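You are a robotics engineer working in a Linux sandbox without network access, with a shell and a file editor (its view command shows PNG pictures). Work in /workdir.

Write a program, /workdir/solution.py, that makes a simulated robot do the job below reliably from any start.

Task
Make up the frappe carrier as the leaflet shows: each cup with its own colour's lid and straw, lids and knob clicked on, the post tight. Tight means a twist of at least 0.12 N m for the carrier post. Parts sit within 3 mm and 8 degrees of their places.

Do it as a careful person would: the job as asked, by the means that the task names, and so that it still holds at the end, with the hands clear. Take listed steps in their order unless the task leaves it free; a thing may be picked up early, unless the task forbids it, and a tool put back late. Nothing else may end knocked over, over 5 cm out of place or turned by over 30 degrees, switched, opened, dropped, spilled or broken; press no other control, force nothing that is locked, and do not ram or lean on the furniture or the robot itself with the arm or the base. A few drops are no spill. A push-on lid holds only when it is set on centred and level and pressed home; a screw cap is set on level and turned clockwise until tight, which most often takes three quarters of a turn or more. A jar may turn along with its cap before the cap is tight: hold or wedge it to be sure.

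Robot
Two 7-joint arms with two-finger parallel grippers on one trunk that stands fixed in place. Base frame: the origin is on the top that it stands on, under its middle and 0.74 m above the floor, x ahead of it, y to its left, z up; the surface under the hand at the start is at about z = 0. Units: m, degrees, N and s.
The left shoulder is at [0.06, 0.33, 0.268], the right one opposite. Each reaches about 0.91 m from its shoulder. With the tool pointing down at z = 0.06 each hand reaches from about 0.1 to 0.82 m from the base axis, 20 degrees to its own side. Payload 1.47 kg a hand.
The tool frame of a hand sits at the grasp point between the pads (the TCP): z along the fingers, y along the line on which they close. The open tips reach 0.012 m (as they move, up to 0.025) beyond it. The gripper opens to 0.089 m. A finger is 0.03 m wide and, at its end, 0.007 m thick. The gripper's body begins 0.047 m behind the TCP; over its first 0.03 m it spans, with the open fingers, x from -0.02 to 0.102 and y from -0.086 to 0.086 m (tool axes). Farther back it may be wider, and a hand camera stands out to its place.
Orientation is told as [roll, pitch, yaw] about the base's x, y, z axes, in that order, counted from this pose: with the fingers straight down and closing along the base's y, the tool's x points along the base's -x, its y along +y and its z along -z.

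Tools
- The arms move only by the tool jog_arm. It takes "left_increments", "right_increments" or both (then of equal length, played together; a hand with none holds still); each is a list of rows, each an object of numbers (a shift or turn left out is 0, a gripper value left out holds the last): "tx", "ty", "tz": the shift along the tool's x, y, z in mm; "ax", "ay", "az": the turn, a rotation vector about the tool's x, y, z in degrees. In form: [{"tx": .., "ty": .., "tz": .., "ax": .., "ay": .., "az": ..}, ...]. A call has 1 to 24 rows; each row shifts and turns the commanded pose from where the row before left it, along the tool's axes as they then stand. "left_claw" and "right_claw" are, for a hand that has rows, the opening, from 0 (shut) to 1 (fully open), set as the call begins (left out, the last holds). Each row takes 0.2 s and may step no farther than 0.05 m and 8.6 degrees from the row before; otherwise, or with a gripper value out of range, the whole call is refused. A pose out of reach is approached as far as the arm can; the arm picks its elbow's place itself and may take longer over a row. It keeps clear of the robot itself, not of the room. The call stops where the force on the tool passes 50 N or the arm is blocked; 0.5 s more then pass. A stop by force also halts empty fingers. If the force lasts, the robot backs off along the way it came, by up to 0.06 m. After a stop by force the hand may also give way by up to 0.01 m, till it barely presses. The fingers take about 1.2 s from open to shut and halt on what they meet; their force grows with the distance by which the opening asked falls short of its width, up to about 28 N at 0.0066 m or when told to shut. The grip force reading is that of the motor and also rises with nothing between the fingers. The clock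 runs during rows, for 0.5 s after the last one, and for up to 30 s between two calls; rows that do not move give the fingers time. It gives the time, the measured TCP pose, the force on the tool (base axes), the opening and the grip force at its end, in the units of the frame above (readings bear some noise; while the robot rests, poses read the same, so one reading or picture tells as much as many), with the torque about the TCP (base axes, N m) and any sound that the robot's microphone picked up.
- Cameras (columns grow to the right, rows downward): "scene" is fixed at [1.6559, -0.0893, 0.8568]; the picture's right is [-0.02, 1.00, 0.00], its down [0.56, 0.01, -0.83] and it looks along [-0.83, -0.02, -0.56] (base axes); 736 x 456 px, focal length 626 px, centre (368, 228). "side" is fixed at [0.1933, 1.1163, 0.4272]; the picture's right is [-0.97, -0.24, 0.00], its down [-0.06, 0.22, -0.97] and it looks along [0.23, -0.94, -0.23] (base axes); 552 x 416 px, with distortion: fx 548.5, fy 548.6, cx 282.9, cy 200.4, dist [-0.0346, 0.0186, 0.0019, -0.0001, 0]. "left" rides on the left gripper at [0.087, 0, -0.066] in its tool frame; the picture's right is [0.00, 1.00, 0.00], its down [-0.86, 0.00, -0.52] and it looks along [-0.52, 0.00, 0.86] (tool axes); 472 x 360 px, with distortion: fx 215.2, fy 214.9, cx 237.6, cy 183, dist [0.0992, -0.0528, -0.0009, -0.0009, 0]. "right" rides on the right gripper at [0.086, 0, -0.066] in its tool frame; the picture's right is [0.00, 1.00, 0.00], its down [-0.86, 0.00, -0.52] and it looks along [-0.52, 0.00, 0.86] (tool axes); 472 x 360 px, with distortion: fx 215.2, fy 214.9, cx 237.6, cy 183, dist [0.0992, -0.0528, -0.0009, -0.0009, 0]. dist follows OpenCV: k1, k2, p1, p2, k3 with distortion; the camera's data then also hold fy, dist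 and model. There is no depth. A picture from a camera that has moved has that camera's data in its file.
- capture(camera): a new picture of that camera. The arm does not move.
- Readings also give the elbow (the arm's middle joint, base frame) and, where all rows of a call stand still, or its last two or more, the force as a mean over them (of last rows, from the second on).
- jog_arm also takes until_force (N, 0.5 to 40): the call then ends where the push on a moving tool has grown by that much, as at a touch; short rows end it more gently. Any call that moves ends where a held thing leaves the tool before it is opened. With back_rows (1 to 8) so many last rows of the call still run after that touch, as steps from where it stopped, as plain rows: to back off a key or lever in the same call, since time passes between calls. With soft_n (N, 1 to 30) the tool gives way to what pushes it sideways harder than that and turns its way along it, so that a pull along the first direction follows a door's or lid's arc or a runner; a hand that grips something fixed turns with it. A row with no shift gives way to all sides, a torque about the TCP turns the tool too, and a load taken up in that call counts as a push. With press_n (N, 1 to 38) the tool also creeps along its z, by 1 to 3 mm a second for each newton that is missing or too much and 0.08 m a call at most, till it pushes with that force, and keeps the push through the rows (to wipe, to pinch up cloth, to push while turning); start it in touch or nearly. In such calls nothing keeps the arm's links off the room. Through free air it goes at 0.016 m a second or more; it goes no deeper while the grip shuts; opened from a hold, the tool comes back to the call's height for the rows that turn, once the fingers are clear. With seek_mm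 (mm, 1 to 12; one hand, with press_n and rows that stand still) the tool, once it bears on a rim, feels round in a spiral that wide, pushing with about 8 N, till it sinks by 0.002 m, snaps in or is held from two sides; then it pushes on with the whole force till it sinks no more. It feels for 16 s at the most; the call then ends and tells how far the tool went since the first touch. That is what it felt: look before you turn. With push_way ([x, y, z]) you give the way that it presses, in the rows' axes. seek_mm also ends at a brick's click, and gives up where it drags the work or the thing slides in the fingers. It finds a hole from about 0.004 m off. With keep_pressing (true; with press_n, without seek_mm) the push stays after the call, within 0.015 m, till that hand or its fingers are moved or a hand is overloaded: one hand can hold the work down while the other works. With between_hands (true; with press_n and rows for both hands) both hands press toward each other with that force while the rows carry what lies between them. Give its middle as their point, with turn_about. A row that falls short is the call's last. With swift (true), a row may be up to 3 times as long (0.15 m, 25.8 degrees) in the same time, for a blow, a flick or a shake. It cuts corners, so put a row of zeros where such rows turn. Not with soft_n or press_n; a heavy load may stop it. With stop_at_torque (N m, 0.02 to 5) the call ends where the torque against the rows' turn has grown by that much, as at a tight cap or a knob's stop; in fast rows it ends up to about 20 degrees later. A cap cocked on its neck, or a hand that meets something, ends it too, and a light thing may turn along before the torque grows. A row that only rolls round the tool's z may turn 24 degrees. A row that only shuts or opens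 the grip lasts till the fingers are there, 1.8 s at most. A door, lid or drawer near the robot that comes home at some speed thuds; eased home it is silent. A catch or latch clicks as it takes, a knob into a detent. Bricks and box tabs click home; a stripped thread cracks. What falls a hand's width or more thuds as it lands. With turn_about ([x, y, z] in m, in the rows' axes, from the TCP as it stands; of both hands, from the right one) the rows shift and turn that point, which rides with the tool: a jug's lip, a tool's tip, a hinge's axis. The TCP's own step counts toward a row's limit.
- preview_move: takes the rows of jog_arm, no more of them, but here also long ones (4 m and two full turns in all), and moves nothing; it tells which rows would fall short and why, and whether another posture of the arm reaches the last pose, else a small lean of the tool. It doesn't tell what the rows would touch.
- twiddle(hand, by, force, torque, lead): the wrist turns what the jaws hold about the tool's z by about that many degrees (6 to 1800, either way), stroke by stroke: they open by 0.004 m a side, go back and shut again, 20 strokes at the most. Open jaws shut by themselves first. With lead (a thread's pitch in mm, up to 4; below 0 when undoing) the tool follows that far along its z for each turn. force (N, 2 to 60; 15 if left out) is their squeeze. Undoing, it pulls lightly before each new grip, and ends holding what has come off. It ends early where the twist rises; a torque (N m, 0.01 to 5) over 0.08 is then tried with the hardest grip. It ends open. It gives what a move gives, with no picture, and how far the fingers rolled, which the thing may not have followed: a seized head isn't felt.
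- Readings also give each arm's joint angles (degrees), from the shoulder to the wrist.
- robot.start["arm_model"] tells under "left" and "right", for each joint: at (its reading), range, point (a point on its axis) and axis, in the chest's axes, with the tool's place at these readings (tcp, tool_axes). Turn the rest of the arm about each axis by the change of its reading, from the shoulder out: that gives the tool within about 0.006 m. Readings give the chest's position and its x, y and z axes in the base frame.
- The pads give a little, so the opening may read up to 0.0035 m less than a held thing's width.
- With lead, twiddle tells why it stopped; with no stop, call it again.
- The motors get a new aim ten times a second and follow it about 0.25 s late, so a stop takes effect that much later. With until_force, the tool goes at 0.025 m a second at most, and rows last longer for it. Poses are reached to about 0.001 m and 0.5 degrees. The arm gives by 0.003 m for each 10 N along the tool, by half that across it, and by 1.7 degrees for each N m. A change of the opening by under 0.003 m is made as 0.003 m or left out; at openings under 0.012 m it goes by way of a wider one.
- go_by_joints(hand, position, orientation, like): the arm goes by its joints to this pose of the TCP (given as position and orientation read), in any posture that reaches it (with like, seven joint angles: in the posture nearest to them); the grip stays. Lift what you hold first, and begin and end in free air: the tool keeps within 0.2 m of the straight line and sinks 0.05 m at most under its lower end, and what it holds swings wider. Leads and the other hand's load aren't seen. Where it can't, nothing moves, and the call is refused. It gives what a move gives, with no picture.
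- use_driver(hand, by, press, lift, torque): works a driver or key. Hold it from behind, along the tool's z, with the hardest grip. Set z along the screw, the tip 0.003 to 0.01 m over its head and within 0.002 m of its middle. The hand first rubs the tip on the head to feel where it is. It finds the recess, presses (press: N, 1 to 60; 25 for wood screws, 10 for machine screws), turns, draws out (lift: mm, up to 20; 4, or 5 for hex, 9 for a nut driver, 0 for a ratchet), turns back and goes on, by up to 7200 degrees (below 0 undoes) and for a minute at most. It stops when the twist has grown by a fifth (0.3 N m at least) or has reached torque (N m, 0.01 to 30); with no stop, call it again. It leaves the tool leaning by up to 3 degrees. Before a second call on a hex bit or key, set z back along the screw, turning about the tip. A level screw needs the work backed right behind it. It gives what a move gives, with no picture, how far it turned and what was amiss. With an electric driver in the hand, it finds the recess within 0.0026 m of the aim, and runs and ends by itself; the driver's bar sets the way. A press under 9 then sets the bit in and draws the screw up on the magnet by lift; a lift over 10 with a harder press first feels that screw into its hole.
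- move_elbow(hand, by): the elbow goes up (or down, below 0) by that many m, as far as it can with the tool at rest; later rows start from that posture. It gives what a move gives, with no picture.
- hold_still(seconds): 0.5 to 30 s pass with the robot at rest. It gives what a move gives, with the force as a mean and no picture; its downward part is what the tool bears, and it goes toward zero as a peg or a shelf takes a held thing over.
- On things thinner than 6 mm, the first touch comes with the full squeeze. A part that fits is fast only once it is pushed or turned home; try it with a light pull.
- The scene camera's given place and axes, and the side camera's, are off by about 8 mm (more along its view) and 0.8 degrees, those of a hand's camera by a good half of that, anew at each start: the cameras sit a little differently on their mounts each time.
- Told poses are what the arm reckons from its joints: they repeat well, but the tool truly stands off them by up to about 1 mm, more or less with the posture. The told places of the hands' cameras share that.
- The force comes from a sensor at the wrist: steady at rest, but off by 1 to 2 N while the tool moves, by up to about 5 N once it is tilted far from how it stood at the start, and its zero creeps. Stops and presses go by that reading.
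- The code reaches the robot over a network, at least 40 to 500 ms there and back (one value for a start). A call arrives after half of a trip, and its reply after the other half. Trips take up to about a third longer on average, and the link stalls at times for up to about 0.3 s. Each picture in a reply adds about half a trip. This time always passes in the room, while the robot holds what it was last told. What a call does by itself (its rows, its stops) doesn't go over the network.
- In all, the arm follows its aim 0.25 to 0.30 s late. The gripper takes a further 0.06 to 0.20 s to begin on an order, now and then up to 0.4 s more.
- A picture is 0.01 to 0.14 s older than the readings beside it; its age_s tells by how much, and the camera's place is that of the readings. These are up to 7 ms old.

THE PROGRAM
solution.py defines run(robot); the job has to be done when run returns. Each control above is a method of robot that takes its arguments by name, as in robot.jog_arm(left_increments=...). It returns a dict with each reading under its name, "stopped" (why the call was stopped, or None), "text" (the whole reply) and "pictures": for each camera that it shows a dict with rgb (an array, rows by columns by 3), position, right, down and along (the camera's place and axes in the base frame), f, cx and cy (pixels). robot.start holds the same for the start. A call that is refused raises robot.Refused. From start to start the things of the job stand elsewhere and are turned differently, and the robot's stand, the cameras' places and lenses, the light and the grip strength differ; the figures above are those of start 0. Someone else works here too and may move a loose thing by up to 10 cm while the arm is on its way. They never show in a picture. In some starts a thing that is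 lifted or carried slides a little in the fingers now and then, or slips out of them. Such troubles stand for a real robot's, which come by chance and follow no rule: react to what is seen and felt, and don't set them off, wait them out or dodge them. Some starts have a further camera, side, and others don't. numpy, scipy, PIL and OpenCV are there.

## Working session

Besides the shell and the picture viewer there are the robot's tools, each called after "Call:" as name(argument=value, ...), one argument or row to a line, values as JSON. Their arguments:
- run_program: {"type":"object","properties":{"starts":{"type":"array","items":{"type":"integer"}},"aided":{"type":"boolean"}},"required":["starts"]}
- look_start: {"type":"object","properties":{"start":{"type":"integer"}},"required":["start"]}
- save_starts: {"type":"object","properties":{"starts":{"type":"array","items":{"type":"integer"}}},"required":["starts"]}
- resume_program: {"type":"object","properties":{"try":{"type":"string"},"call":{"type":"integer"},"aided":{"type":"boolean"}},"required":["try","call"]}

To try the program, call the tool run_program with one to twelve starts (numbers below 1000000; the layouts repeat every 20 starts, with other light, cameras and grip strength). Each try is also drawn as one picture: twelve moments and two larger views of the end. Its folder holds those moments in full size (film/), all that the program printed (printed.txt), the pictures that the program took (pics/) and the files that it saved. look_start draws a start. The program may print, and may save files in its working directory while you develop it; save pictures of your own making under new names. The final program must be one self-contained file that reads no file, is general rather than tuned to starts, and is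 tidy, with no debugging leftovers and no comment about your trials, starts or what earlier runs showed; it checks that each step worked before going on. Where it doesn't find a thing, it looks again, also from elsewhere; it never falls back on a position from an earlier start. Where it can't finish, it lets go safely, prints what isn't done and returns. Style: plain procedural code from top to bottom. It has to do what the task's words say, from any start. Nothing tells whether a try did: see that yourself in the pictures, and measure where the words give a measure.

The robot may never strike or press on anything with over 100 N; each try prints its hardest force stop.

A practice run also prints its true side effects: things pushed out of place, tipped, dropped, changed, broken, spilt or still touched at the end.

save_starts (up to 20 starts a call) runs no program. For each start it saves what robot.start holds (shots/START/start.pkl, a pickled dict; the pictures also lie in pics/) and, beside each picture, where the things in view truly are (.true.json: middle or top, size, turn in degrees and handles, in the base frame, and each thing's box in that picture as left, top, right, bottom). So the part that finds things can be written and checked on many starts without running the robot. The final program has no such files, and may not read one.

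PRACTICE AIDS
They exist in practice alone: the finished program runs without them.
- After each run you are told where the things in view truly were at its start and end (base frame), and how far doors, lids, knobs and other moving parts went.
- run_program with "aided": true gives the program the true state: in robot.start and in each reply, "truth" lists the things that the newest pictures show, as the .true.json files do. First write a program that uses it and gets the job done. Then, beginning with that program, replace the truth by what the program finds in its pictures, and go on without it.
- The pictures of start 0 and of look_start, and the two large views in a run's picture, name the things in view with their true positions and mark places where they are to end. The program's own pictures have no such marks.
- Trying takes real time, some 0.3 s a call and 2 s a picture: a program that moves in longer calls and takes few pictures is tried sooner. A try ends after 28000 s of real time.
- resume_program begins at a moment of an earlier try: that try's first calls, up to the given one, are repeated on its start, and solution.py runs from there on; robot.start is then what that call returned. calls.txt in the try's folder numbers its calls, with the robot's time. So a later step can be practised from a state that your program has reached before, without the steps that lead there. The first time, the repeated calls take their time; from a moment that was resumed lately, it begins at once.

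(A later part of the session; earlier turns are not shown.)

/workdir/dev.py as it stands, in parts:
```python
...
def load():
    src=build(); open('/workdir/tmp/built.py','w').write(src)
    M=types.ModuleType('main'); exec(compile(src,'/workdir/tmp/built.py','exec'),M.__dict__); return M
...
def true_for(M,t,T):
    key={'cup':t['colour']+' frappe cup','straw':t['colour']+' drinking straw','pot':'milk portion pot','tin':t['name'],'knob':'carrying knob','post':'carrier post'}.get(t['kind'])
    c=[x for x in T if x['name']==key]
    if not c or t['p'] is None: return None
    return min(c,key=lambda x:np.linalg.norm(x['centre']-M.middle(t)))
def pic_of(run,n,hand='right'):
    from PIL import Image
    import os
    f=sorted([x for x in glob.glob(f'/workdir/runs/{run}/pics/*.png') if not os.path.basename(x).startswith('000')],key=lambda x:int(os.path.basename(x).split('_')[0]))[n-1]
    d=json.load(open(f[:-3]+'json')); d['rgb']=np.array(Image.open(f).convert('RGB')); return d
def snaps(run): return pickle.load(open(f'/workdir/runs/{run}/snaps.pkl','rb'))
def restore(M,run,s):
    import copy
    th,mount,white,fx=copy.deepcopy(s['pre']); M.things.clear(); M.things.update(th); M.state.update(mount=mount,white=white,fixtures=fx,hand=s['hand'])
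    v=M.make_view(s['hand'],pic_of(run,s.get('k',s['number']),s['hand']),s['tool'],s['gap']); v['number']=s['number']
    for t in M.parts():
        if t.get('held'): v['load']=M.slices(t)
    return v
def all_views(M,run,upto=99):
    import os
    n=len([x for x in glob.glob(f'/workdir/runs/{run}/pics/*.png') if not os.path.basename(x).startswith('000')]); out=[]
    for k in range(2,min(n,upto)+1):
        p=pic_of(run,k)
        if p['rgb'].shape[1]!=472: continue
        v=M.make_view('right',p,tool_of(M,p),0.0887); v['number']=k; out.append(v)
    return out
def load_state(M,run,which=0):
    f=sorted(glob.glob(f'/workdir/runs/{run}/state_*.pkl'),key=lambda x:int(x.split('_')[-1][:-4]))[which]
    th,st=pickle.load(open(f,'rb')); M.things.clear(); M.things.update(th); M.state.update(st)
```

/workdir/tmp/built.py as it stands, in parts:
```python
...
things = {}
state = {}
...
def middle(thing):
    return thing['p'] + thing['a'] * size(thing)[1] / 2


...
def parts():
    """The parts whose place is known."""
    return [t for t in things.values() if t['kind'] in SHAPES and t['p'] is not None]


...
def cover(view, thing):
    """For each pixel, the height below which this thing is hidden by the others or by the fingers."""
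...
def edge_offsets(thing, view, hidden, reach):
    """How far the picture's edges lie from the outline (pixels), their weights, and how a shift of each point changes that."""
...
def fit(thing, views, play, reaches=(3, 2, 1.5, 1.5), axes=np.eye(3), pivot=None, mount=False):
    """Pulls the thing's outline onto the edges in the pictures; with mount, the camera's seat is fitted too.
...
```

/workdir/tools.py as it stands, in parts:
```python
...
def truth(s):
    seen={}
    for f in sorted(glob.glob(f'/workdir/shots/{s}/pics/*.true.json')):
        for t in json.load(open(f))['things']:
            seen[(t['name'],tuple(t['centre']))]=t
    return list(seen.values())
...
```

View /workdir/start0/pics/000_scene.png

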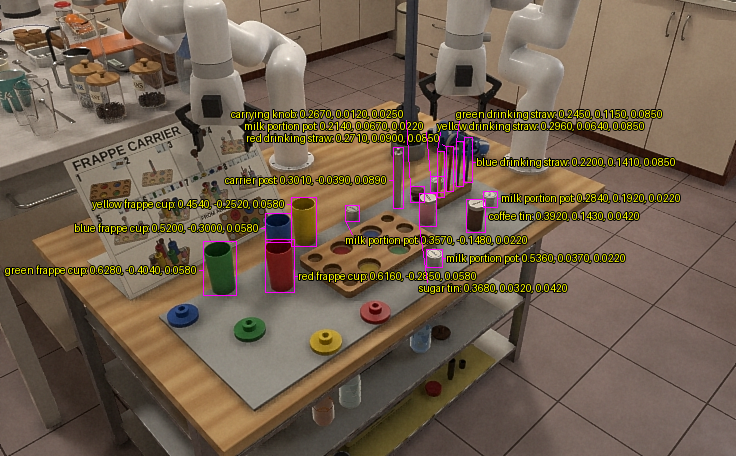

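```bash
cd /workdir && ls runs; cat tmp/e1.py tmp/g2.py tmp/g3.py; free -m; df -h . | tail -1
```

```text
002_start13
003_start0
004_start0
004_start20
004_start40
005_start0
006_start1
006_start12
006_start13
006_start15
006_start18
006_start19
006_start2
006_start4
006_start5
006_start6
006_start7
006_start8
007_start0
007_start3
008_start0
008_start11
008_start14
008_start16
008_start3
008_start9
009_start0
010_start0
010_start11
010_start14
010_start16
010_start3
010_start9
def entry(M,robot):
    import os
    s=int(os.getcwd().split('start')[-1])
    order={0:['post','knob','red cup','red lid','red straw'],3:['red cup','red lid','red straw','green cup','green lid','green straw'],9:['milk pot 1','milk pot 3','sugar tin','coffee tin','post'],
      11:['post','knob','milk pot 1','milk pot 4'],14:['blue cup','blue lid','blue straw','yellow cup','yellow lid'],16:['sugar tin','milk pot 2','yellow cup','yellow lid','yellow straw']}[s]
    bring=M.bring; done=[]
    def b(t):
        if not done:
            done.append(1)
            for n in order:
                if not bring(M.things[n]): break
        return False
    M.bring=b; M.run(robot)
from dev import *
M=load()
for run in sys.argv[1:]:
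  last=None
  for s in snaps(run):
    if s['what']=='measure_grip':
        v=restore(M,run,s); t=M.things[s['name']]
        q=true_for(M,t,s['truth']); b=t['held']
        e=lambda: ((M.middle(t)-q['centre'])@s['tool'][1]*1000).round(1) if q else ''
        e0=e(); m0=M.match(t,[v])[0]; m=M.measure_grip(t,v)
        print(run,s['number'],t['name'],'%.2f>%.2f'%(m0,m),e0,e(),'moved',((t['held'][0]-b[0])*1000).round(1),np.degrees(t['held'][1]-b[1]).round(1)[:2])
from dev import *
M=load(); o=[]
for a in sys.argv[1:]:
    run,n=a.split(':')
    s=[s for s in snaps(run) if s['number']==int(n)][0]
    v=restore(M,run,s); t=M.things[s['name']]
    if not t.get('held') or 1:
        q=true_for(M,t,s['truth'])
        if q and q['tilt']<1: t['p']=np.array(q['centre'])-M.UP*M.size(t)[1]/2; t['a']=M.UP
    print(a,s['what'],t['name'],M.match(t,[v]))
    o.append(draw(M,v,[t],4)[330:1350,700:1200])
cv2.imwrite('tmp/a.png',np.hstack(o))
               total        used        free      shared  buff/cache   available
Mem:            3984         340        3529          13         335        3644
Swap:              0           0           0
/dev/vda        252G  2.0G   80G   3% /
```

```bash
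cd /workdir && grep -n "CHECKPOINT" runs/010_*/log.txt | cut -c1-100; W=170 ./L 010_start3 0 999 | awk '/bring red straw/,0' | head -70
```

```text
runs/010_start0/log.txt:177:  78  307.2 CHECKPOINT 78 post
runs/010_start11/log.txt:124:  52  236.9 CHECKPOINT 52 post
runs/010_start11/log.txt:194:  95  323.6 CHECKPOINT 95 knob
runs/010_start11/log.txt:264: 139  419.2 CHECKPOINT 139 milk pot 1
runs/010_start11/log.txt:296: 157  458.3 CHECKPOINT 157 milk pot 4
runs/010_start14/log.txt:130:  55  176.0 CHECKPOINT 55 blue cup
runs/010_start14/log.txt:166:  75  216.6 CHECKPOINT 75 blue lid
runs/010_start14/log.txt:321: 153  374.3 CHECKPOINT 153 blue straw
runs/010_start16/log.txt:142:  57  173.3 CHECKPOINT 57 sugar tin
runs/010_start16/log.txt:173:  74  206.4 CHECKPOINT 74 milk pot 2
runs/010_start16/log.txt:216:  98  262.0 CHECKPOINT 98 yellow cup
runs/010_start16/log.txt:233: 102  271.6 CHECKPOINT 102 yellow lid
runs/010_start3/log.txt:120:  50  147.7 CHECKPOINT 50 red cup
runs/010_start3/log.txt:156:  70  183.0 CHECKPOINT 70 red lid
runs/010_start3/log.txt:293: 143  323.8 CHECKPOINT 143 red straw
runs/010_start9/log.txt:133:  46  167.1 CHECKPOINT 46 milk pot 1
 70 183.0 bring red straw
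 70 183.0 take red straw
 70 183.0 = plan ([0.2368,0.0549,0.1633],..,0.0080,None) red straw p [0.2368 0.0549 0.0085] tilt 0.0 ERR [ 1.8 0.9 -1.5] tt 0 
 71 183.0 > j 19 {'claw': 0.25} [0.2372,0.0558,0.2231] [0.0,0.0,-66.8] gap 0.0226 F [-0.1,0.2,0.1] 
 72 190.0 = locate True red straw p [0.2392 0.0478 0.0085] tilt 0.0 ERR [ 4.2 -6.2 -1.5] tt 0 m 0.80/0.8 v20 
 73 190.0 > j 1 [0.2391,0.0474,0.2184] [0.0,0.1,-66.8] gap 0.0226 F [0.1,0.3,0.1] 
 74 192.0 > j 9 {'uf': 5} [0.2386,0.0475,0.1746] [-0.1,-0.1,-66.3] gap 0.0226 F [0.0,0.4,0.1] 
 75 194.4 > j 4 {'uf': 5} [0.2399,0.0473,0.164] [-0.2,-0.1,-66.8] gap 0.0226 F [0.0,0.2,0.1] 
 76 195.8 > j 1 {'claw': 0.0} [0.2399,0.0473,0.164] [-0.2,-0.1,-66.8] gap 0.0078 F [0.0,0.2,0.1] 
 77 197.2 = measure_grip 0.7640 red straw p [0.2403 0.047 0.0087] tilt 0.3 held [ -0.1 0.8 155.3] -0.1 ERR [ 4.3 -7.6 -1.3] tt 0 m 0.76/0.8 v21 
 78 197.2 > j 6 [0.2396,0.0479,0.204] [-0.2,-0.1,-66.8] gap 0.0078 F [0.1,0.2,-0.3] 
 78 200.2 = take None red straw p [0.24 0.0476 0.0487] tilt 0.3 held [ -0.1 0.8 155.3] -0.1 ERR [ 4. -7. 38.7] tt 0 cpu 3.3
 78 200.2 put_in red straw
 78 200.2 line_up red straw
 79 200.2 > j 23 [0.4712,-0.2012,0.3257] [-0.2,0.3,-104.8] gap 0.0078 F [-0.2,0.2,-0.2] 
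 80 205.9 > j 5 {'uf': 5} [0.4701,-0.2015,0.3016] [0.2,0.2,-105.3] gap 0.0078 F [0.0,0.1,0.1] 
 81 207.5 = measure_grip 0.7599 red straw p [ 0.4684 -0.2128 0.147 ] tilt 4.7 held [-11.9 0.8 154.6] -4.9 ERR [ -3.1 -13.9 -1.3] tt 0 m 0.76/0.9 v22 
 81 207.5 = measure_carrier True m 0.88/0.7 v22 c [ 0.4705 -0.1367] 135.14 
 82 207.5 > j 5 [0.47,-0.2014,0.3257] [0.1,4.9,-119.5] gap 0.0078 F [0.0,0.3,-0.1] 
 83 210.7 > j 5 {'uf': 5} [0.4696,-0.201,0.3009] [0.0,4.8,-120.5] gap 0.0078 F [0.0,0.4,0.1] 
 84 212.3 = measure_grip 0.6677 red straw p [ 0.4705 -0.1998 0.1464] tilt 0.3 held [-11.5 0.2 154.1] -4.6 ERR [ -6.4 -12.2 -1.6] tt 5 m 0.67/1.0 v23 
 84 212.3 = measure_carrier True m 0.89/0.9 v23 c [ 0.4706 -0.1371] 135.17 
 84 212.3 = line_up True red straw p [ 0.4705 -0.1998 0.1464] tilt 0.3 held [-11.5 0.2 154.1] -4.6 ERR [ -6.4 -12.2 -1.6] tt 5 cpu 4.0
 84 212.3 lower red straw
 85 212.3 > j 1 [0.4703,-0.2013,0.2959] [0.2,4.3,-120.5] gap 0.0078 F [0.0,0.3,0.2] 
 86 215.2 > j 4 {'uf': 4} [0.4703,-0.2016,0.2896] [0.0,4.8,-120.5] gap 0.0078 F [0.2,0.3,0.2] 
 87 216.6 > j 8 {'uf': 3} [0.4703,-0.2018,0.2785] [0.2,4.4,-120.5] gap 0.0078 F [-0.2,0.4,0.1] 
 88 218.8 > j 20 {'uf': 4} [0.4703,-0.2014,0.2721] [0.2,4.5,-120.4] gap 0.0078 F [-0.1,0.3,0.6] STOP row 4 : touch
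 88 220.1 = lower 0.0996 red straw p [ 0.4713 -0.2012 0.1176] tilt 0.1 held [-11.5 0.2 154.1] -4.6 ERR [ -5.7 -13.1 -30.4] tt 5 
 88 220.1 PRINT The red straw did not go in; trying again.
 89 220.1 > j 16 [0.4693,-0.2014,0.3951] [0.2,4.5,-120.4] gap 0.0078 F [0.2,0.4,0.0] 
 89 223.9 line_up red straw
 90 223.9 > j 6 [0.4705,-0.2006,0.3265] [0.4,4.7,-134.9] gap 0.0078 F [0.0,0.5,0.1] 
 91 226.0 > j 6 {'uf': 5} [0.4704,-0.2012,0.3002] [0.3,4.7,-134.9] gap 0.0078 F [0.0,0.5,0.0] 
 92 227.8 = measure_grip 0.7130 red straw p [ 0.4742 -0.1987 0.1459] tilt 1.3 held [ -8.2 0.1 154.2] -3.4 ERR [-8. -9. -1.1] tt 5 m 0.71/0.9 v24 
 92 227.8 = measure_carrier True m 0.89/0.9 v24 c [ 0.4704 -0.1371] 135.13 
 92 227.8 = line_up True red straw p [ 0.4742 -0.1987 0.1459] tilt 1.3 held [ -8.2 0.1 154.2] -3.4 ERR [-8. -9. -1.1] tt 5 cpu 2.1
 92 227.8 lower red straw
 93 227.8 > j 1 [0.4698,-0.201,0.2955] [0.2,3.2,-134.9] gap 0.0078 F [0.0,0.4,0.1] 
 94 230.6 > j 3 {'uf': 4} [0.4697,-0.2012,0.2893] [0.1,3.1,-134.9] gap 0.0078 F [0.0,0.4,0.0] 
 95 231.8 > j 8 {'uf': 3} [0.4706,-0.2009,0.2791] [0.6,3.4,-134.9] gap 0.0078 F [-0.2,0.3,0.1] 
 96 234.0 > j 20 {'uf': 4} [0.4708,-0.2007,0.2724] [0.6,3.4,-134.9] gap 0.0078 F [-0.1,0.3,0.5] STOP row 4 : touch
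 96 235.2 = lower 0.1000 red straw p [ 0.4727 -0.2012 0.118 ] tilt 0.2 held [ -8.2 0.1 154.2] -3.4 ERR [ -8.6 -10. -29. ] tt 5 
 96 235.2 PRINT The red straw did not go in; trying again.
 97 235.2 > j 16 [0.4704,-0.2008,0.3957] [0.6,3.4,-134.9] gap 0.0078 F [0.1,0.4,-0.1] 
 97 239.1 line_up red straw
 98 239.1 > j 4 [0.4702,-0.2005,0.3249] [0.4,3.5,-134.9] gap 0.0078 F [-0.2,0.9,-0.1] 
 99 240.7 > j 5 {'uf': 5} [0.4704,-0.2015,0.3012] [0.3,3.7,-134.9] gap 0.0078 F [-0.1,0.5,0.1] 
 100 242.3 = measure_grip 0.6830 red straw p [ 0.4732 -0.199 0.1469] tilt 1.1 held [ -6.2 -0.6 154.2] -2.6 ERR [-7.6 -8.2 -1.1] tt 4 m 0.68/0.9 v25 
 100 242.3 = measure_carrier True m 0.89/0.9 v25 c [ 0.4701 -0.137 ] 135.15 
 100 242.3 = line_up True red straw p [ 0.4732 -0.199 0.1469] tilt 1.1 held [ -6.2 -0.6 154.2] -2.6 ERR [-7.6 -8.2 -1.1] tt 4 
 100 242.3 lower red straw
 101 242.3 > j 1 [0.4698,-0.2003,0.2958] [0.5,2.5,-135.0] gap 0.0078 F [-0.1,0.3,-0.2] 
 102 244.7 > j 4 {'uf': 4} [0.4697,-0.2015,0.2887] [0.5,2.5,-135.0] gap 0.0078 F [0.0,0.3,-0.1] 
 103 246.1 > j 7 {'uf': 3} [0.4699,-0.2012,0.2856] [0.5,2.4,-135.0] gap 0.0078 F [-0.1,0.3,0.4] STOP row 5 : touch
 103 247.8 = lower 0.1133 red straw p [ 0.4706 -0.2015 0.1313] tilt 0.2 held [ -6.2 -0.6 154.2] -2.6 ERR [ -9.2 -9.4 -16.7] tt 4 
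 103 247.8 PRINT The red straw did not go in; trying again.
 104 247.8 > j 16 [0.469,-0.202,0.4103] [0.5,2.5,-135.0] gap 0.0078 F [-0.2,0.0,-0.2] 
 104 251.6 = put_in False red straw p [ 0.4699 -0.2022 0.256 ] tilt 0.1 held [ -6.2 -0.6 154.2] -2.6 ERR [-10. -10.1 108. ] tt 4 cpu 7.8
 104 251.6 set_down red straw None
 104 251.6 PRINT red straw: there is no free spot for the red straw
 104 251.6 recover
 105 251.6 > j 4 [0.4686,-0.202,0.4509] [0.5,2.5,-135.0] gap 0.0078 F [-0.1,0.5,-0.1] 
 105 253.7 = recover None 
 105 253.7 put_in red straw
 105 253.7 line_up red straw
 106 253.7 > j 6 [0.4711,-0.2013,0.3259] [0.5,2.6,-135.0] gap 0.0078 F [0.0,0.3,0.1] 
 107 255.6 > j 6 {'uf': 5} [0.4694,-0.201,0.2996] [0.9,2.7,-134.9] gap 0.0078 F [-0.1,0.3,-0.1] 
 108 257.4 = measure_grip 0.6984 red straw p [ 0.4727 -0.2005 0.1452] tilt 0.8 held [ -4.6 -0.5 154.4] -2.0 ERR [-7.4 -7.7 -0.8] tt 3 m 0.70/0.9 v26 
 108 257.4 = measure_carrier True m 0.89/0.9 v26 c [ 0.4704 -0.137 ] 135.15 
```

```bash
cd /workdir && export OMP_NUM_THREADS=1 OPENBLAS_NUM_THREADS=1 && cat > tmp/g4.py <<'E'
from dev import *
M=load(); o=[]
for a in sys.argv[1:]:
    run,n=a.split(':')
    s=[s for s in snaps(run) if s['number']==int(n)][0]
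    v=restore(M,run,s)
    o.append(cv2.resize(np.clip(pic_of(run,s['k'])['rgb'][90:260,185:290,::-1]*1.3,0,255).astype(np.uint8),None,fx=4,fy=4,interpolation=cv2.INTER_CUBIC))
cv2.imwrite('tmp/a.png',np.hstack(o))
E
python3 tmp/g4.py 010_start3:20 010_start3:21 010_start3:22 010_start3:23
```

```text
(no output)
```

View /workdir/tmp/a.png

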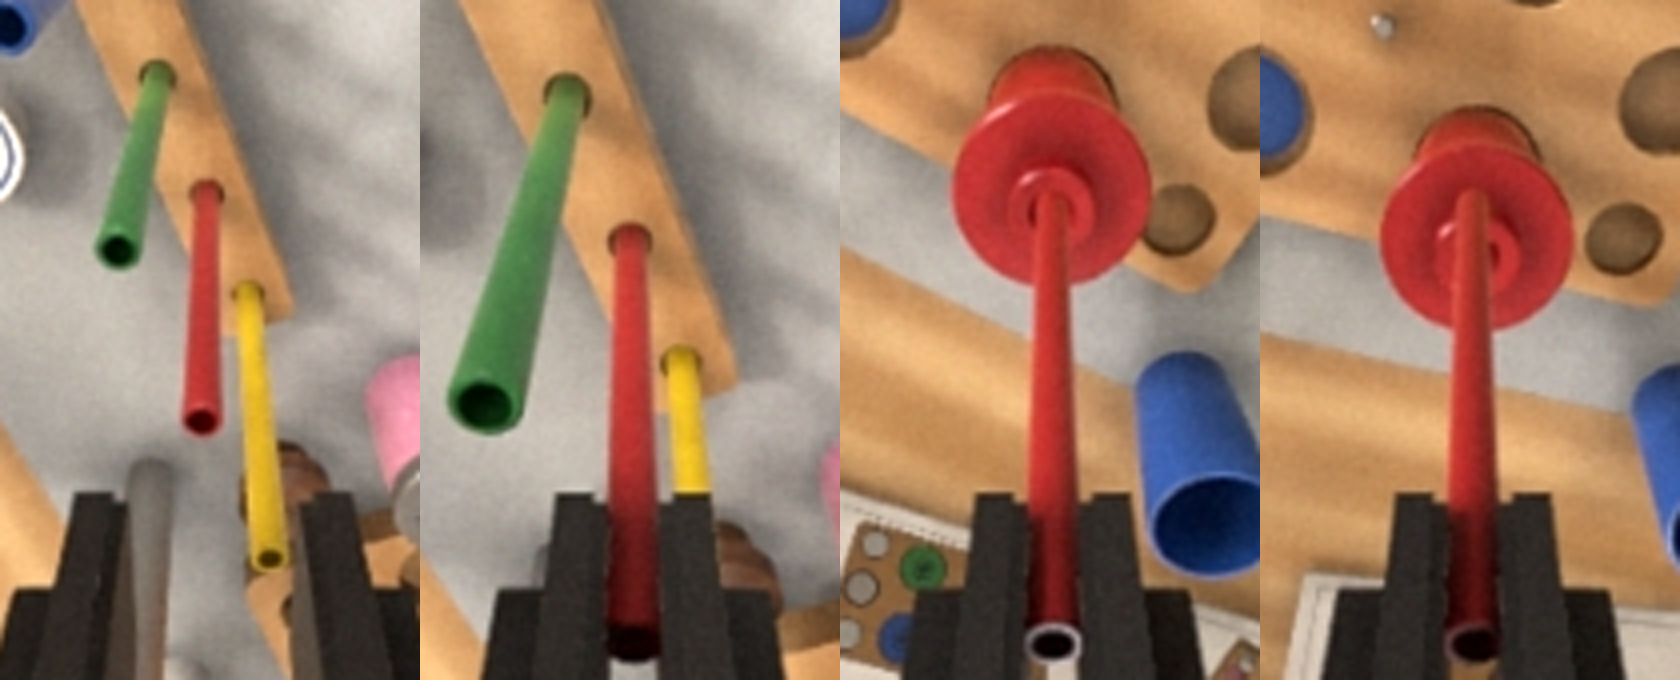

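```bash
cd /workdir && cat tmp/c1.py; echo ------; cat tmp/c2.py; echo -----; cat fake.py; echo ----; cat tmp/t3.py; python3 - <<'E'
import json,glob
f=glob.glob('/workdir/shots/0/pics/*scene*.true.json')[0]
for t in json.load(open(f))[:20] if isinstance(json.load(open(f)),list) else list(json.load(open(f)).values())[0]:
    print({k:v for k,v in t.items() if k in('name','size','centre')})
E
```

```text
from dev import *
M=load()
for run in sys.argv[1:]:
    load_state(M,run); V=all_views(M,run,11); c=M.things['carrier']
    print(run,'run  ',(M.state['mount']['right']*1000).round(1),c['p'])
    for name,vs in (('4',V[:4]),('10',V)):
        for k in range(2): M.fit(c,vs,M.FLAT_PLAY,(2,2,1.5,1.5),mount=True)
        print('   ',name,(M.state['mount']['right']*1000).round(1),c['p'],[round(float(np.sqrt(np.average(o**2,weights=w+1e-9))),2) for _,o,w,_ in [M.edge_offsets(c,v,M.cover(v,c),1.5) for v in vs]])
------
from dev import *
M=load(); o=[]
for run in sys.argv[1:]:
    load_state(M,run); V=all_views(M,run,5); c=M.things['carrier']; v=V[2]
    im=draw(M,v,[],4); X,off,w,sl=M.edge_offsets(c,v,M.cover(v,c),2)
    P,T,ww,paints=M.outline('carrier',c['p'][None],c['a'][None],M.camera(v)[0],400); uv,n=M.project(v,P,T)
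    for (x,y),(nx,ny),d,k in zip(uv[0],n[0],off,w):
        if k>0.3: cv2.line(im,(int(x*4+1.5),int(y*4+1.5)),(int(x*4+1.5+nx*d*20),int(y*4+1.5+ny*d*20)),(0,255,0),1); cv2.circle(im,(int(x*4+1.5),int(y*4+1.5)),1,(255,0,0),-1)
    m=uv[0].mean(0)*4; x0,y0=int(max(0,m[0]-450)),int(max(0,m[1]-450)); o.append(im[y0:y0+900,x0:x0+900])
cv2.imwrite('tmp/a.png',np.hstack(o))
-----
# kinematic stand-in for offline planning tests
from dev import *
class Fake:
    class Refused(Exception): pass
    def __init__(s,n): s.start=start(n)
def setup(M,s):
    th,st=pickle.load(open(f'/workdir/tmp/su{s}.pkl','rb')); M.things.clear(); M.things.update(th); M.state.update(st)
    r=Fake(s); M.state.update(robot=r,reply=r.start,hand='right',fixtures=list(M.STAND),count=0,views=[])
    T=truth(s)
    for t in M.things.values():
        if t['kind'] in('straw','tin','knob'):
            q=true_for(M,t,T); t['a']=M.UP; t['p']=np.array(q['centre'])-[0,0,M.size(t)[1]/2]
    P=np.array([t['p'] for t in M.things.values() if t['kind']=='straw'])*[1,1,0]; M.things['rack'].update(p=P.mean(0),a=M.unit(P[1]-P[3]))
if __name__=='__main__':
    M=load()
    for s in map(int,sys.argv[1:]):
        setup(M,s); o=f'{s}:'; t0=time.time()
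        if s==13: M.things['leaflet'].update(p=np.array([0.5052,-0.409,0]),a=M.level(2.4392))
        for kind in ('post','knob','pot','tin','cup','lid','straw'):
            for t in [t for t in M.things.values() if t['kind']==kind]:
                o+=f" | {t['name'][0]}{kind}"
                for k in range(4):
                    try: p,R,w,stop=M.plan(t)
                    except RuntimeError as e: o+=' FAIL'; break
                    a=t['a']@R; o+=f" t{M.tilt(-R[:,2]):.0f}/l{np.degrees(np.arctan2(-a[0],-a[2])):.0f}"
                    if not stop: break
                    t['p'],t['a']=stop; o+=f" >{t['p'][:2].round(2)}{M.tilt(t['a']):.0f}"
                t['p'],t['a'],t['placed']=M.goal(t)[0],M.UP,True
        print(o,round(time.time()-t0),flush=True)
----
import sys; sys.path.insert(0,'/workdir')
from dev import *
cv2.setNumThreads(1)
M=load(); ims=[]
for s in map(int,sys.argv[1:]):
    run=f'006_start{s}'; V=survey_views(M,run); th,st=pickle.load(open(f'tmp/st{s}.pkl','rb')); M.things.clear(); M.things.update(th); M.state.update(st); T=truth(s)
    c=M.things['carrier']; M.balance(V[:10]); M.balance(V[10:])
    V=V[:10]; t00=time.time(); o=f'{s}'
    sp=M.spots_round(c['p'],0.65,0.004); sp=sp[M.inside('mat',sp)>-0.1]
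    for t in M.things.values():
        if t['kind'] not in M.SHAPES: continue
        t0=time.time(); sc,t['p'],t['a']=M.find(t,V,sp); tip=t['a'][2]<0.9999
        M.fit(t,V,[0.005,0.005,0.002]+[0.1 if tip else 0.001]*3,pivot=M.middle(t)); q=true_for(M,t,T)
        e=(M.middle(t)-q['centre'])*1000 if q else np.zeros(3)
        o+=f" {t['name'][0]}{t['kind'][0]} {sc*100:.0f}"+(f" ERR {e.round(0)} {M.tilt(t['a']):.0f}/{q['tilt']}" if q and (np.abs(e).max()>2.5 or q['tilt']>3 or tip) else f" tilt {M.tilt(t['a']):.0f}" if tip else '')+(f' ({time.time()-t0:.0f}s)' if time.time()-t0>5 else '')
    print(o,round(time.time()-t00),flush=True)
    pickle.dump((M.things,M.state),open(f'tmp/su{s}.pkl','wb'))Traceback (most recent call last):
  File "<stdin>", line 3, in <module>
TypeError: 'float' object is not iterable
```

```bash
cd /workdir && export OMP_NUM_THREADS=1 OPENBLAS_NUM_THREADS=1 && cat > tmp/c3.py <<'E'
# calibration with edges in (partly) linear light; judge by the parts' errors against the truth
from dev import *
M=load()
src=open('tmp/built.py').read()
for run in sys.argv[1:]:
  T=truth(int(run.split('start')[1]))
  for g in (1,1.6,2.2):
    load_state(M,run); V=all_views(M,run,11); c=M.things['carrier']
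    for v in V: v['image']=(130*(np.clip(v['image'],0,255)/130)**g/g).astype(np.float32)
    for k in range(2): M.fit(c,V[:4],M.FLAT_PLAY,(2,2,1.5,1.5),mount=True)
    res=np.mean([np.sqrt(np.average(o**2,weights=w+1e-9)) for _,o,w,_ in [M.edge_offsets(c,v,M.cover(v,c),1.5) for v in V[:4]]])
    E=[]
    for t in M.parts():
        q=true_for(M,t,T)
        if q and t['kind'] in('cup','tin','pot') and q['tilt']<1:
            M.fit(t,V,(0.004,0.004,0.004,1e-4,1e-4,1e-4)); E.append((M.middle(t)-q['centre'])*1000)
    E=np.array(E)
    print(run,g,(M.state['mount']['right']*1000).round(1),c['p'][:2],'res %.2f'%res,'parts',E.mean(0).round(1),E.std(0).round(1),flush=True)
E
python3 tmp/c3.py 010_start0 010_start3 010_start9 010_start11 010_start14 010_start16; python3 -c "
from tools import truth
for t in truth(0): print(t)" | cut -c1-200 | head -20
```

```text
010_start0 1 [ 3.5 -2.   2.8  2.   2.2 -0. ] [ 0.5046 -0.102 ] res 0.27 parts [-0.8  0.3  0.3] [0.3 0.3 0.3]
010_start0 1.6 [ 3.6 -2.1  2.7  1.8  1.9 -0.5] [ 0.5046 -0.1019] res 0.32 parts [-0.8  0.3  0.2] [0.3 0.3 0.2]
010_start0 2.2 [ 4.  -2.2  2.5  1.7  1.1 -1. ] [ 0.5046 -0.1019] res 0.40 parts [-0.9  0.3  0.1] [0.2 0.4 0.2]
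010_start3 1 [ 0.1  0.  -1.1  4.  -0.2  0.2] [ 0.4706 -0.137 ] res 0.31 parts [0.5 0.5 0. ] [0.3 0.4 0.7]
010_start3 1.6 [ 0.1 -0.1 -1.1  3.9 -0.4  0.4] [ 0.4705 -0.137 ] res 0.32 parts [0.5 0.5 0.1] [0.3 0.4 0.5]
010_start3 2.2 [ 0.1 -0.2 -1.3  3.5 -0.4  0.6] [ 0.4705 -0.137 ] res 0.39 parts [0.5 0.5 0.2] [0.2 0.4 0.5]
010_start9 1 [-4.6  3.3  0.  -3.   7.2 -2.6] [ 0.4362 -0.1022] res 0.30 parts [ 1.3 -0.1  0. ] [0.6 0.4 0.4]
010_start9 1.6 [-4.6  3.1 -0.1 -3.4  6.9 -1.7] [ 0.4362 -0.1022] res 0.33 parts [ 1.3  0.  -0.1] [0.5 0.3 0.4]
010_start9 2.2 [-4.5  2.8 -0.2 -4.   6.4 -0.9] [ 0.4362 -0.1021] res 0.41 parts [ 1.3  0.1 -0.3] [0.4 0.3 0.4]
010_start11 1 [-0.8  0.4  1.1  2.   5.2 -0.1] [ 0.4692 -0.1372] res 0.30 parts [-1.2  0.3  0.5] [0.3 0.2 0.4]
010_start11 1.6 [-0.6  0.4  1.1  1.8  4.7 -0. ] [ 0.4691 -0.1371] res 0.31 parts [-1.2  0.3  0.4] [0.3 0.3 0.3]
010_start11 2.2 [-0.2  0.2  0.9  1.4  3.8 -0.4] [ 0.4691 -0.1371] res 0.36 parts [-1.2  0.3  0.3] [0.3 0.3 0.2]
010_start14 1 [ 4.9 -1.5  8.4 -2.3 11.7 -2.4] [ 0.5049 -0.102 ] res 0.28 parts [-0.6  0.3  0.2] [0.2 0.4 0.3]
010_start14 1.6 [ 4.8 -1.5  8.3 -2.  11.7 -2.2] [ 0.5049 -0.102 ] res 0.35 parts [-0.6  0.4  0. ] [0.2 0.4 0.4]
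010_start14 2.2 [ 4.8 -1.4  8.2 -1.7 11.8 -2.1] [ 0.5049 -0.102 ] res 0.43 parts [-0.7  0.4 -0.1] [0.2 0.5 0.4]
010_start16 1 [-0.7 -3.2 -6.2 -4.3 12.5  3.1] [ 0.507  -0.1036] res 0.46 parts [ 1.1 -1.3 -0.5] [0.4 0.5 1. ]
010_start16 1.6 [-0.9 -3.2 -6.4 -4.3 13.1  2.4] [ 0.5068 -0.1035] res 0.38 parts [ 1.  -1.3 -0.4] [0.4 0.6 0.9]
010_start16 2.2 [-0.6 -3.1 -6.5 -3.9 12.6  1.6] [ 0.5068 -0.1034] res 0.40 parts [ 1.  -1.3 -0.4] [0.4 0.6 1. ]
{'name': 'red frappe cup', 'centre': [0.616, -0.285, 0.058], 'size': [0.055, 0.055, 0.1], 'yaw': -110.0, 'tilt': 0, 'foot_top_z': [0.008, 0.108], 'box': [248, 188, 269, 227]}
{'name': 'red drinking straw', 'centre': [0.271, 0.09, 0.085], 'size': [0.008, 0.008, 0.15], 'yaw': 135.0, 'tilt': 0, 'foot_top_z': [0.01, 0.16], 'box': [371, 212, 377, 273]}
{'name': 'blue frappe cup', 'centre': [0.52, -0.3, 0.058], 'size': [0.055, 0.055, 0.1], 'yaw': 133.0, 'tilt': 0, 'foot_top_z': [0.008, 0.108], 'box': [283, 189, 303, 228]}
{'name': 'blue drinking straw', 'centre': [0.22, 0.141, 0.085], 'size': [0.008, 0.008, 0.15], 'yaw': 135.0, 'tilt': 0, 'foot_top_z': [0.01, 0.16], 'box': [395, 221, 403, 285]}
{'name': 'yellow frappe cup', 'centre': [0.454, -0.252, 0.058], 'size': [0.055, 0.055, 0.1], 'yaw': -169.0, 'tilt': 0, 'foot_top_z': [0.008, 0.108], 'box': [303, 193, 324, 235]}
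{'name': 'yellow drinking straw', 'centre': [0.296, 0.064, 0.085], 'size': [0.008, 0.008, 0.15], 'yaw': 135.0, 'tilt': 0, 'foot_top_z': [0.01, 0.16], 'box': [359, 208, 365, 268]}
{'name': 'green frappe cup', 'centre': [0.628, -0.404, 0.058], 'size': [0.055, 0.055, 0.1], 'yaw': -20.0, 'tilt': 0, 'foot_top_z': [0.008, 0.108], 'box': [257, 179, 275, 216]}
{'name': 'green drinking straw', 'centre': [0.245, 0.115, 0.085], 'size': [0.008, 0.008, 0.15], 'yaw': 135.0, 'tilt': 0, 'foot_top_z': [0.01, 0.16], 'box': [382, 216, 389, 279]}
{'name': 'milk portion pot', 'centre': [0.357, -0.148, 0.022], 'size': [0.035, 0.035, 0.028], 'yaw': -130.0, 'tilt': 0, 'foot_top_z': [0.008, 0.036], 'box': [338, 233, 352, 249]}
{'name': 'milk portion pot', 'centre': [0.536, 0.037, 0.022], 'size': [0.035, 0.035, 0.028], 'yaw': 30.0, 'tilt': 0, 'foot_top_z': [0.008, 0.036], 'box': [244, 252, 260, 269]}
{'name': 'milk portion pot', 'centre': [0.284, 0.192, 0.022], 'size': [0.035, 0.035, 0.028], 'yaw': 168.0, 'tilt': 0, 'foot_top_z': [0.008, 0.036], 'box': [350, 289, 370, 310]}
{'name': 'milk portion pot', 'centre': [0.214, 0.067, 0.022], 'size': [0.035, 0.035, 0.028], 'yaw': 115.0, 'tilt': 0, 'foot_top_z': [0.008, 0.036], 'box': [393, 269, 411, 286]}
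{'name': 'coffee tin', 'centre': [0.392, 0.143, 0.042], 'size': [0.039, 0.039, 0.068], 'yaw': -57.0, 'tilt': 0, 'foot_top_z': [0.008, 0.076], 'box': [297, 255, 318, 295]}
{'name': 'sugar tin', 'centre': [0.368, 0.032, 0.042], 'size': [0.039, 0.039, 0.068], 'yaw': -162.0, 'tilt': 0, 'foot_top_z': [0.008, 0.076], 'box': [319, 239, 338, 276]}
{'name': 'carrier post', 'centre': [0.301, -0.039, 0.089], 'size': [0.02, 0.02, 0.162], 'yaw': 135.0, 'tilt': 0, 'foot_top_z': [0.008, 0.17], 'box': [359, 192, 370, 265]}
{'name': 'carrying knob', 'centre': [0.267, 0.012, 0.025], 'size': [0.036, 0.036, 0.033], 'yaw': -108.0, 'tilt': 0, 'foot_top_z': [0.008, 0.041], 'box': [369, 256, 383, 273]}
```

```bash
cd /workdir && W=175 ./L 010_start11 52 95 | grep -v "^ *[0-9]* [0-9.]* \(line_up\|lower\|put_in\|take\) " | head -64
```

```text
 52 236.9 = measure_carrier True m 0.88/1.0 v15 c [ 0.4698 -0.1364] 134.89 
 52 236.9 = sits True post p [ 0.47 -0.1371 0.0273] tilt 0.2 ERR [-1.1 -0.3 -0.7] tt 0 m 0.42/1.0 v15 
 52 236.9 = put_in True post p [ 0.47 -0.1371 0.0273] tilt 0.2 ERR [-1.1 -0.3 -0.7] tt 0 cpu 3.9
 52 236.9 = bring True post p [ 0.47 -0.1371 0.0273] tilt 0.2 ERR [-1.1 -0.3 -0.7] tt 0 cpu 8.5
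 52 236.9 CHECKPOINT 52 post
 52 236.9 bring knob
 52 236.9 = plan ([0.3133,-0.0169,0.0456],..,0.0360,([0.2993,-0.0263,0.008],[0.0,0.0,1.0])) knob p [ 0.3042 -0.0066 0.0082] tilt 0.0 ERR [-1.8 0.4 -0.3] tt 0 
 53 236.9 > j 20 {'claw': 0.56} [0.3129,-0.0168,0.1062] [-0.1,-20.0,131.6] gap 0.0497 F [0.2,0.1,-0.2] 
 54 244.4 = locate True knob p [ 0.3042 -0.0066 0.0082] tilt 0.0 ERR [-1.8 0.4 -0.3] tt 0 m 0.64/1.0 v16 
 55 244.4 > j 1 [0.3134,-0.0166,0.1] [0.0,-20.1,131.4] gap 0.0497 F [0.4,0.2,0.0] 
 56 246.7 > j 9 {'uf': 5} [0.3133,-0.0167,0.0577] [0.0,-20.1,131.2] gap 0.0497 F [0.3,0.1,-0.3] 
 57 249.3 > j 5 {'uf': 5} [0.3139,-0.0168,0.0456] [0.0,-20.1,131.7] gap 0.0497 F [0.0,0.5,-0.1] 
 58 251.2 > j 1 {'claw': 0.0} [0.314,-0.0168,0.0457] [0.0,-20.1,131.6] gap 0.0353 F [-0.1,0.5,0.0] 
 59 252.8 = measure_grip 0.5426 knob p [ 0.3044 -0.0064 0.0085] tilt 0.0 held [-0.5 0.3 39.8] 20.1 ERR [-1.6 0.6 0. ] tt 0 m 0.54/1.0 v17 
 59 252.8 = take ([0.2993,-0.0263,0.008],[0.0,0.0,1.0]) knob p [ 0.3044 -0.0064 0.0085] tilt 0.0 held [-0.5 0.3 39.8] 20.1 ERR [-1.6 0.6 0. ] tt 0 cpu 2.8
 59 252.8 set_down knob ([0.2993,-0.0263,0.008],[0.0,0.0,1.0])
 60 252.8 > j 2 [0.3139,-0.0171,0.0956] [0.0,-20.0,131.7] gap 0.0353 F [0.3,0.3,0.0] 
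 61 255.6 > j 3 [0.3094,-0.0355,0.0951] [0.1,-20.0,134.8] gap 0.0353 F [0.0,0.2,-0.2] 
 62 257.0 > j 5 {'uf': 5} [0.3095,-0.0366,0.0703] [0.1,-20.1,135.2] gap 0.0353 F [0.4,0.2,-0.5] 
 63 258.8 = measure_grip 0.5059 knob p [ 0.2989 -0.0271 0.0331] tilt 0.1 held [-0.6 0.6 39.8] 20.2 ERR [-1.1 1. 0.6] tt 0 m 0.51/1.0 v18 
 64 258.8 > j 2 [0.3093,-0.0359,0.0599] [0.1,-20.1,135.2] gap 0.0353 F [0.7,0.9,-0.4] 
 65 261.6 > j 12 {'uf': 2.5} [0.3099,-0.0354,0.0456] [0.1,-20.1,135.2] gap 0.0353 F [0.1,0.3,0.5] STOP row 12 : touch
 66 264.7 > j 1 {'claw': 0.56} [0.3099,-0.0354,0.0456] [0.1,-20.1,135.2] gap 0.0504 F [0.2,0.5,0.1] 
 67 266.1 > j 6 [0.3104,-0.0364,0.1058] [-0.3,-20.3,135.3] gap 0.0504 F [0.2,0.6,-0.4] 
 67 268.1 = set_down None knob p [ 0.2993 -0.0259 0.008 ] tilt 0.0 ERR [ -0.7 2.1 -24.5] tt 0 
 67 268.1 = plan ([0.3011,-0.0276,0.045],..,0.0360,None) knob p [ 0.2993 -0.0259 0.008 ] tilt 0.0 ERR [ -0.7 2.1 -24.5] tt 0 
 68 268.1 > j 4 {'claw': 0.56} [0.3004,-0.0278,0.1046] [-0.1,-10.0,135.1] gap 0.0504 F [0.3,0.5,0.0] 
 69 270.5 = locate True knob p [ 0.2995 -0.026 0.008 ] tilt 0.0 ERR [-1.5 0. -0.5] tt 0 m 0.76/1.0 v19 
 70 270.5 > j 1 [0.3015,-0.0278,0.1006] [0.1,-10.0,134.7] gap 0.0504 F [0.5,0.0,0.4] 
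 71 272.7 > j 9 {'uf': 5} [0.3005,-0.0275,0.0567] [0.2,-10.1,135.2] gap 0.0504 F [0.3,0.4,-0.2] 
 72 275.4 > j 4 {'uf': 5} [0.3021,-0.0271,0.0449] [-0.2,-9.7,134.7] gap 0.0504 F [0.4,0.5,0.1] 
 73 276.9 > j 1 {'claw': 0.0} [0.302,-0.0271,0.045] [-0.2,-9.7,134.7] gap 0.0353 F [0.3,0.3,0.0] 
 74 278.6 = measure_grip 0.4801 knob p [ 0.2998 -0.0256 0.0087] tilt 0.3 held [ 3.5 0.6 36.2] 9.7 ERR [-1.3 0.4 0.2] tt 0 m 0.48/1.0 v20 
 74 278.6 = take None knob p [ 0.2998 -0.0256 0.0087] tilt 0.3 held [ 3.5 0.6 36.2] 9.7 ERR [-1.3 0.4 0.2] tt 0 cpu 2.6
 75 278.6 > j 1 [0.3018,-0.0272,0.0696] [-0.2,-9.7,134.7] gap 0.0353 F [0.4,0.4,-0.4] 
 76 281.2 > j 15 [0.4731,-0.1388,0.284] [0.0,-9.8,150.0] gap 0.0353 F [0.4,0.4,-0.2] 
 77 285.1 > j 5 {'uf': 5} [0.4723,-0.1378,0.2609] [0.0,-9.8,150.1] gap 0.0353 F [0.5,0.6,-0.2] 
 78 286.9 = measure_grip 0.4896 knob p [ 0.4697 -0.1368 0.2249] tilt 0.1 held [ 3.5 0.4 35.9] 9.8 ERR [-1.3 0.1 0.4] tt 0 m 0.49/1.0 v21 
 78 286.9 = measure_carrier True m 0.88/0.7 v21 c [ 0.4697 -0.1364] 134.85 
 78 286.9 = line_up True knob p [ 0.4697 -0.1368 0.2249] tilt 0.1 held [ 3.5 0.4 35.9] 9.8 ERR [-1.3 0.1 0.4] tt 0 cpu 2.5
 79 286.9 > j 4 [0.4716,-0.1379,0.2347] [0.0,-9.8,150.1] gap 0.0353 F [0.7,0.3,-0.4] 
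 80 291.0 > j 4 {'uf': 4} [0.472,-0.1371,0.2277] [0.4,-9.6,150.0] gap 0.0353 F [0.2,0.4,-0.3] 
 81 292.6 > j 16 {'uf': 3} [0.4725,-0.1373,0.2242] [0.4,-9.6,150.0] gap 0.0353 F [0.3,0.4,-0.2] STOP row 6 : touch
 81 294.5 = lower 0.0109 knob p [ 0.4699 -0.1366 0.1882] tilt 0.3 held [ 3.5 0.4 35.9] 9.8 ERR [ -1.1 0.5 -36.3] tt 0 
 81 294.5 PRINT The knob did not go in; trying again.
 82 294.5 > j 3 [0.4721,-0.1374,0.2464] [0.4,-9.5,150.0] gap 0.0353 F [0.3,0.2,-0.4] 
 83 295.9 > j 5 [0.472,-0.1368,0.2849] [-0.2,-9.9,165.0] gap 0.0353 F [0.2,0.3,-0.2] 
 84 297.9 > j 5 {'uf': 5} [0.4722,-0.1367,0.2609] [0.3,-9.8,164.9] gap 0.0353 F [0.5,0.4,0.1] 
 85 299.7 = measure_grip 0.4549 knob p [ 0.4695 -0.1367 0.2246] tilt 0.3 held [ 3.6 0.5 36.2] 9.8 ERR [-1.5 -0.6 0.1] tt 0 m 0.45/1.0 v22 
 85 299.7 = measure_carrier True m 0.87/0.7 v22 c [ 0.4698 -0.1367] 134.88 
 85 299.7 = line_up True knob p [ 0.4695 -0.1367 0.2246] tilt 0.3 held [ 3.6 0.5 36.2] 9.8 ERR [-1.5 -0.6 0.1] tt 0 
 86 299.7 > j 4 [0.4716,-0.1366,0.2345] [-0.2,-9.9,165.0] gap 0.0353 F [0.5,0.1,0.1] 
 87 303.2 > j 3 {'uf': 4} [0.4716,-0.1375,0.229] [0.4,-9.8,164.9] gap 0.0353 F [0.5,0.3,0.1] 
 88 304.6 > j 17 {'uf': 3} [0.472,-0.1375,0.2161] [0.2,-9.7,165.0] gap 0.0353 F [0.3,0.2,0.5] STOP row 15 : touch
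 88 308.3 = lower 0.0025 knob p [ 0.4694 -0.1374 0.1798] tilt 0.2 held [ 3.6 0.5 36.2] 9.8 ERR [ -1.6 -1.4 -44.7] tt 0 
 88 308.3 press knob
 89 308.3 > j 12 {'uf': 13} [0.4726,-0.1373,0.2161] [0.0,-9.6,165.1] gap 0.0353 F [-0.5,-0.1,1.3] STOP row 8 : touch
 90 310.7 > j 15 {'uf': 20} [0.4723,-0.1373,0.2159] [-0.1,-9.2,165.2] gap 0.0353 F [0.5,-0.4,1.5] STOP row 11 : touch
 91 313.7 > j 20 {'uf': 28} [0.4743,-0.1376,0.2055] [-0.2,-9.2,165.2] gap 0.0347 F [-4.2,-3.5,21.7] snap 
 92 318.5 > j 3 [0.4742,-0.1375,0.2055] [-0.2,-9.2,165.2] gap 0.0347 F [0.6,-1.2,10.2] 
 92 319.9 = press True knob p [ 0.472 -0.1373 0.1692] tilt 0.6 held [ 3.6 0.5 36.2] 9.8 ERR [ 0.8 -1.3 -55.3] tt 0 
 93 319.9 > j 1 {'claw': 0.56} [0.4741,-0.1377,0.2055] [-0.3,-9.2,165.2] gap 0.0497 F [0.1,0.2,0.2] 
 94 321.8 > j 5 [0.4729,-0.1376,0.2593] [-0.2,-9.6,165.2] gap 0.0497 F [0.4,0.2,-0.1] 
 95 323.6 = measure_carrier True m 0.89/0.7 v23 c [ 0.4699 -0.1365] 134.87 
```

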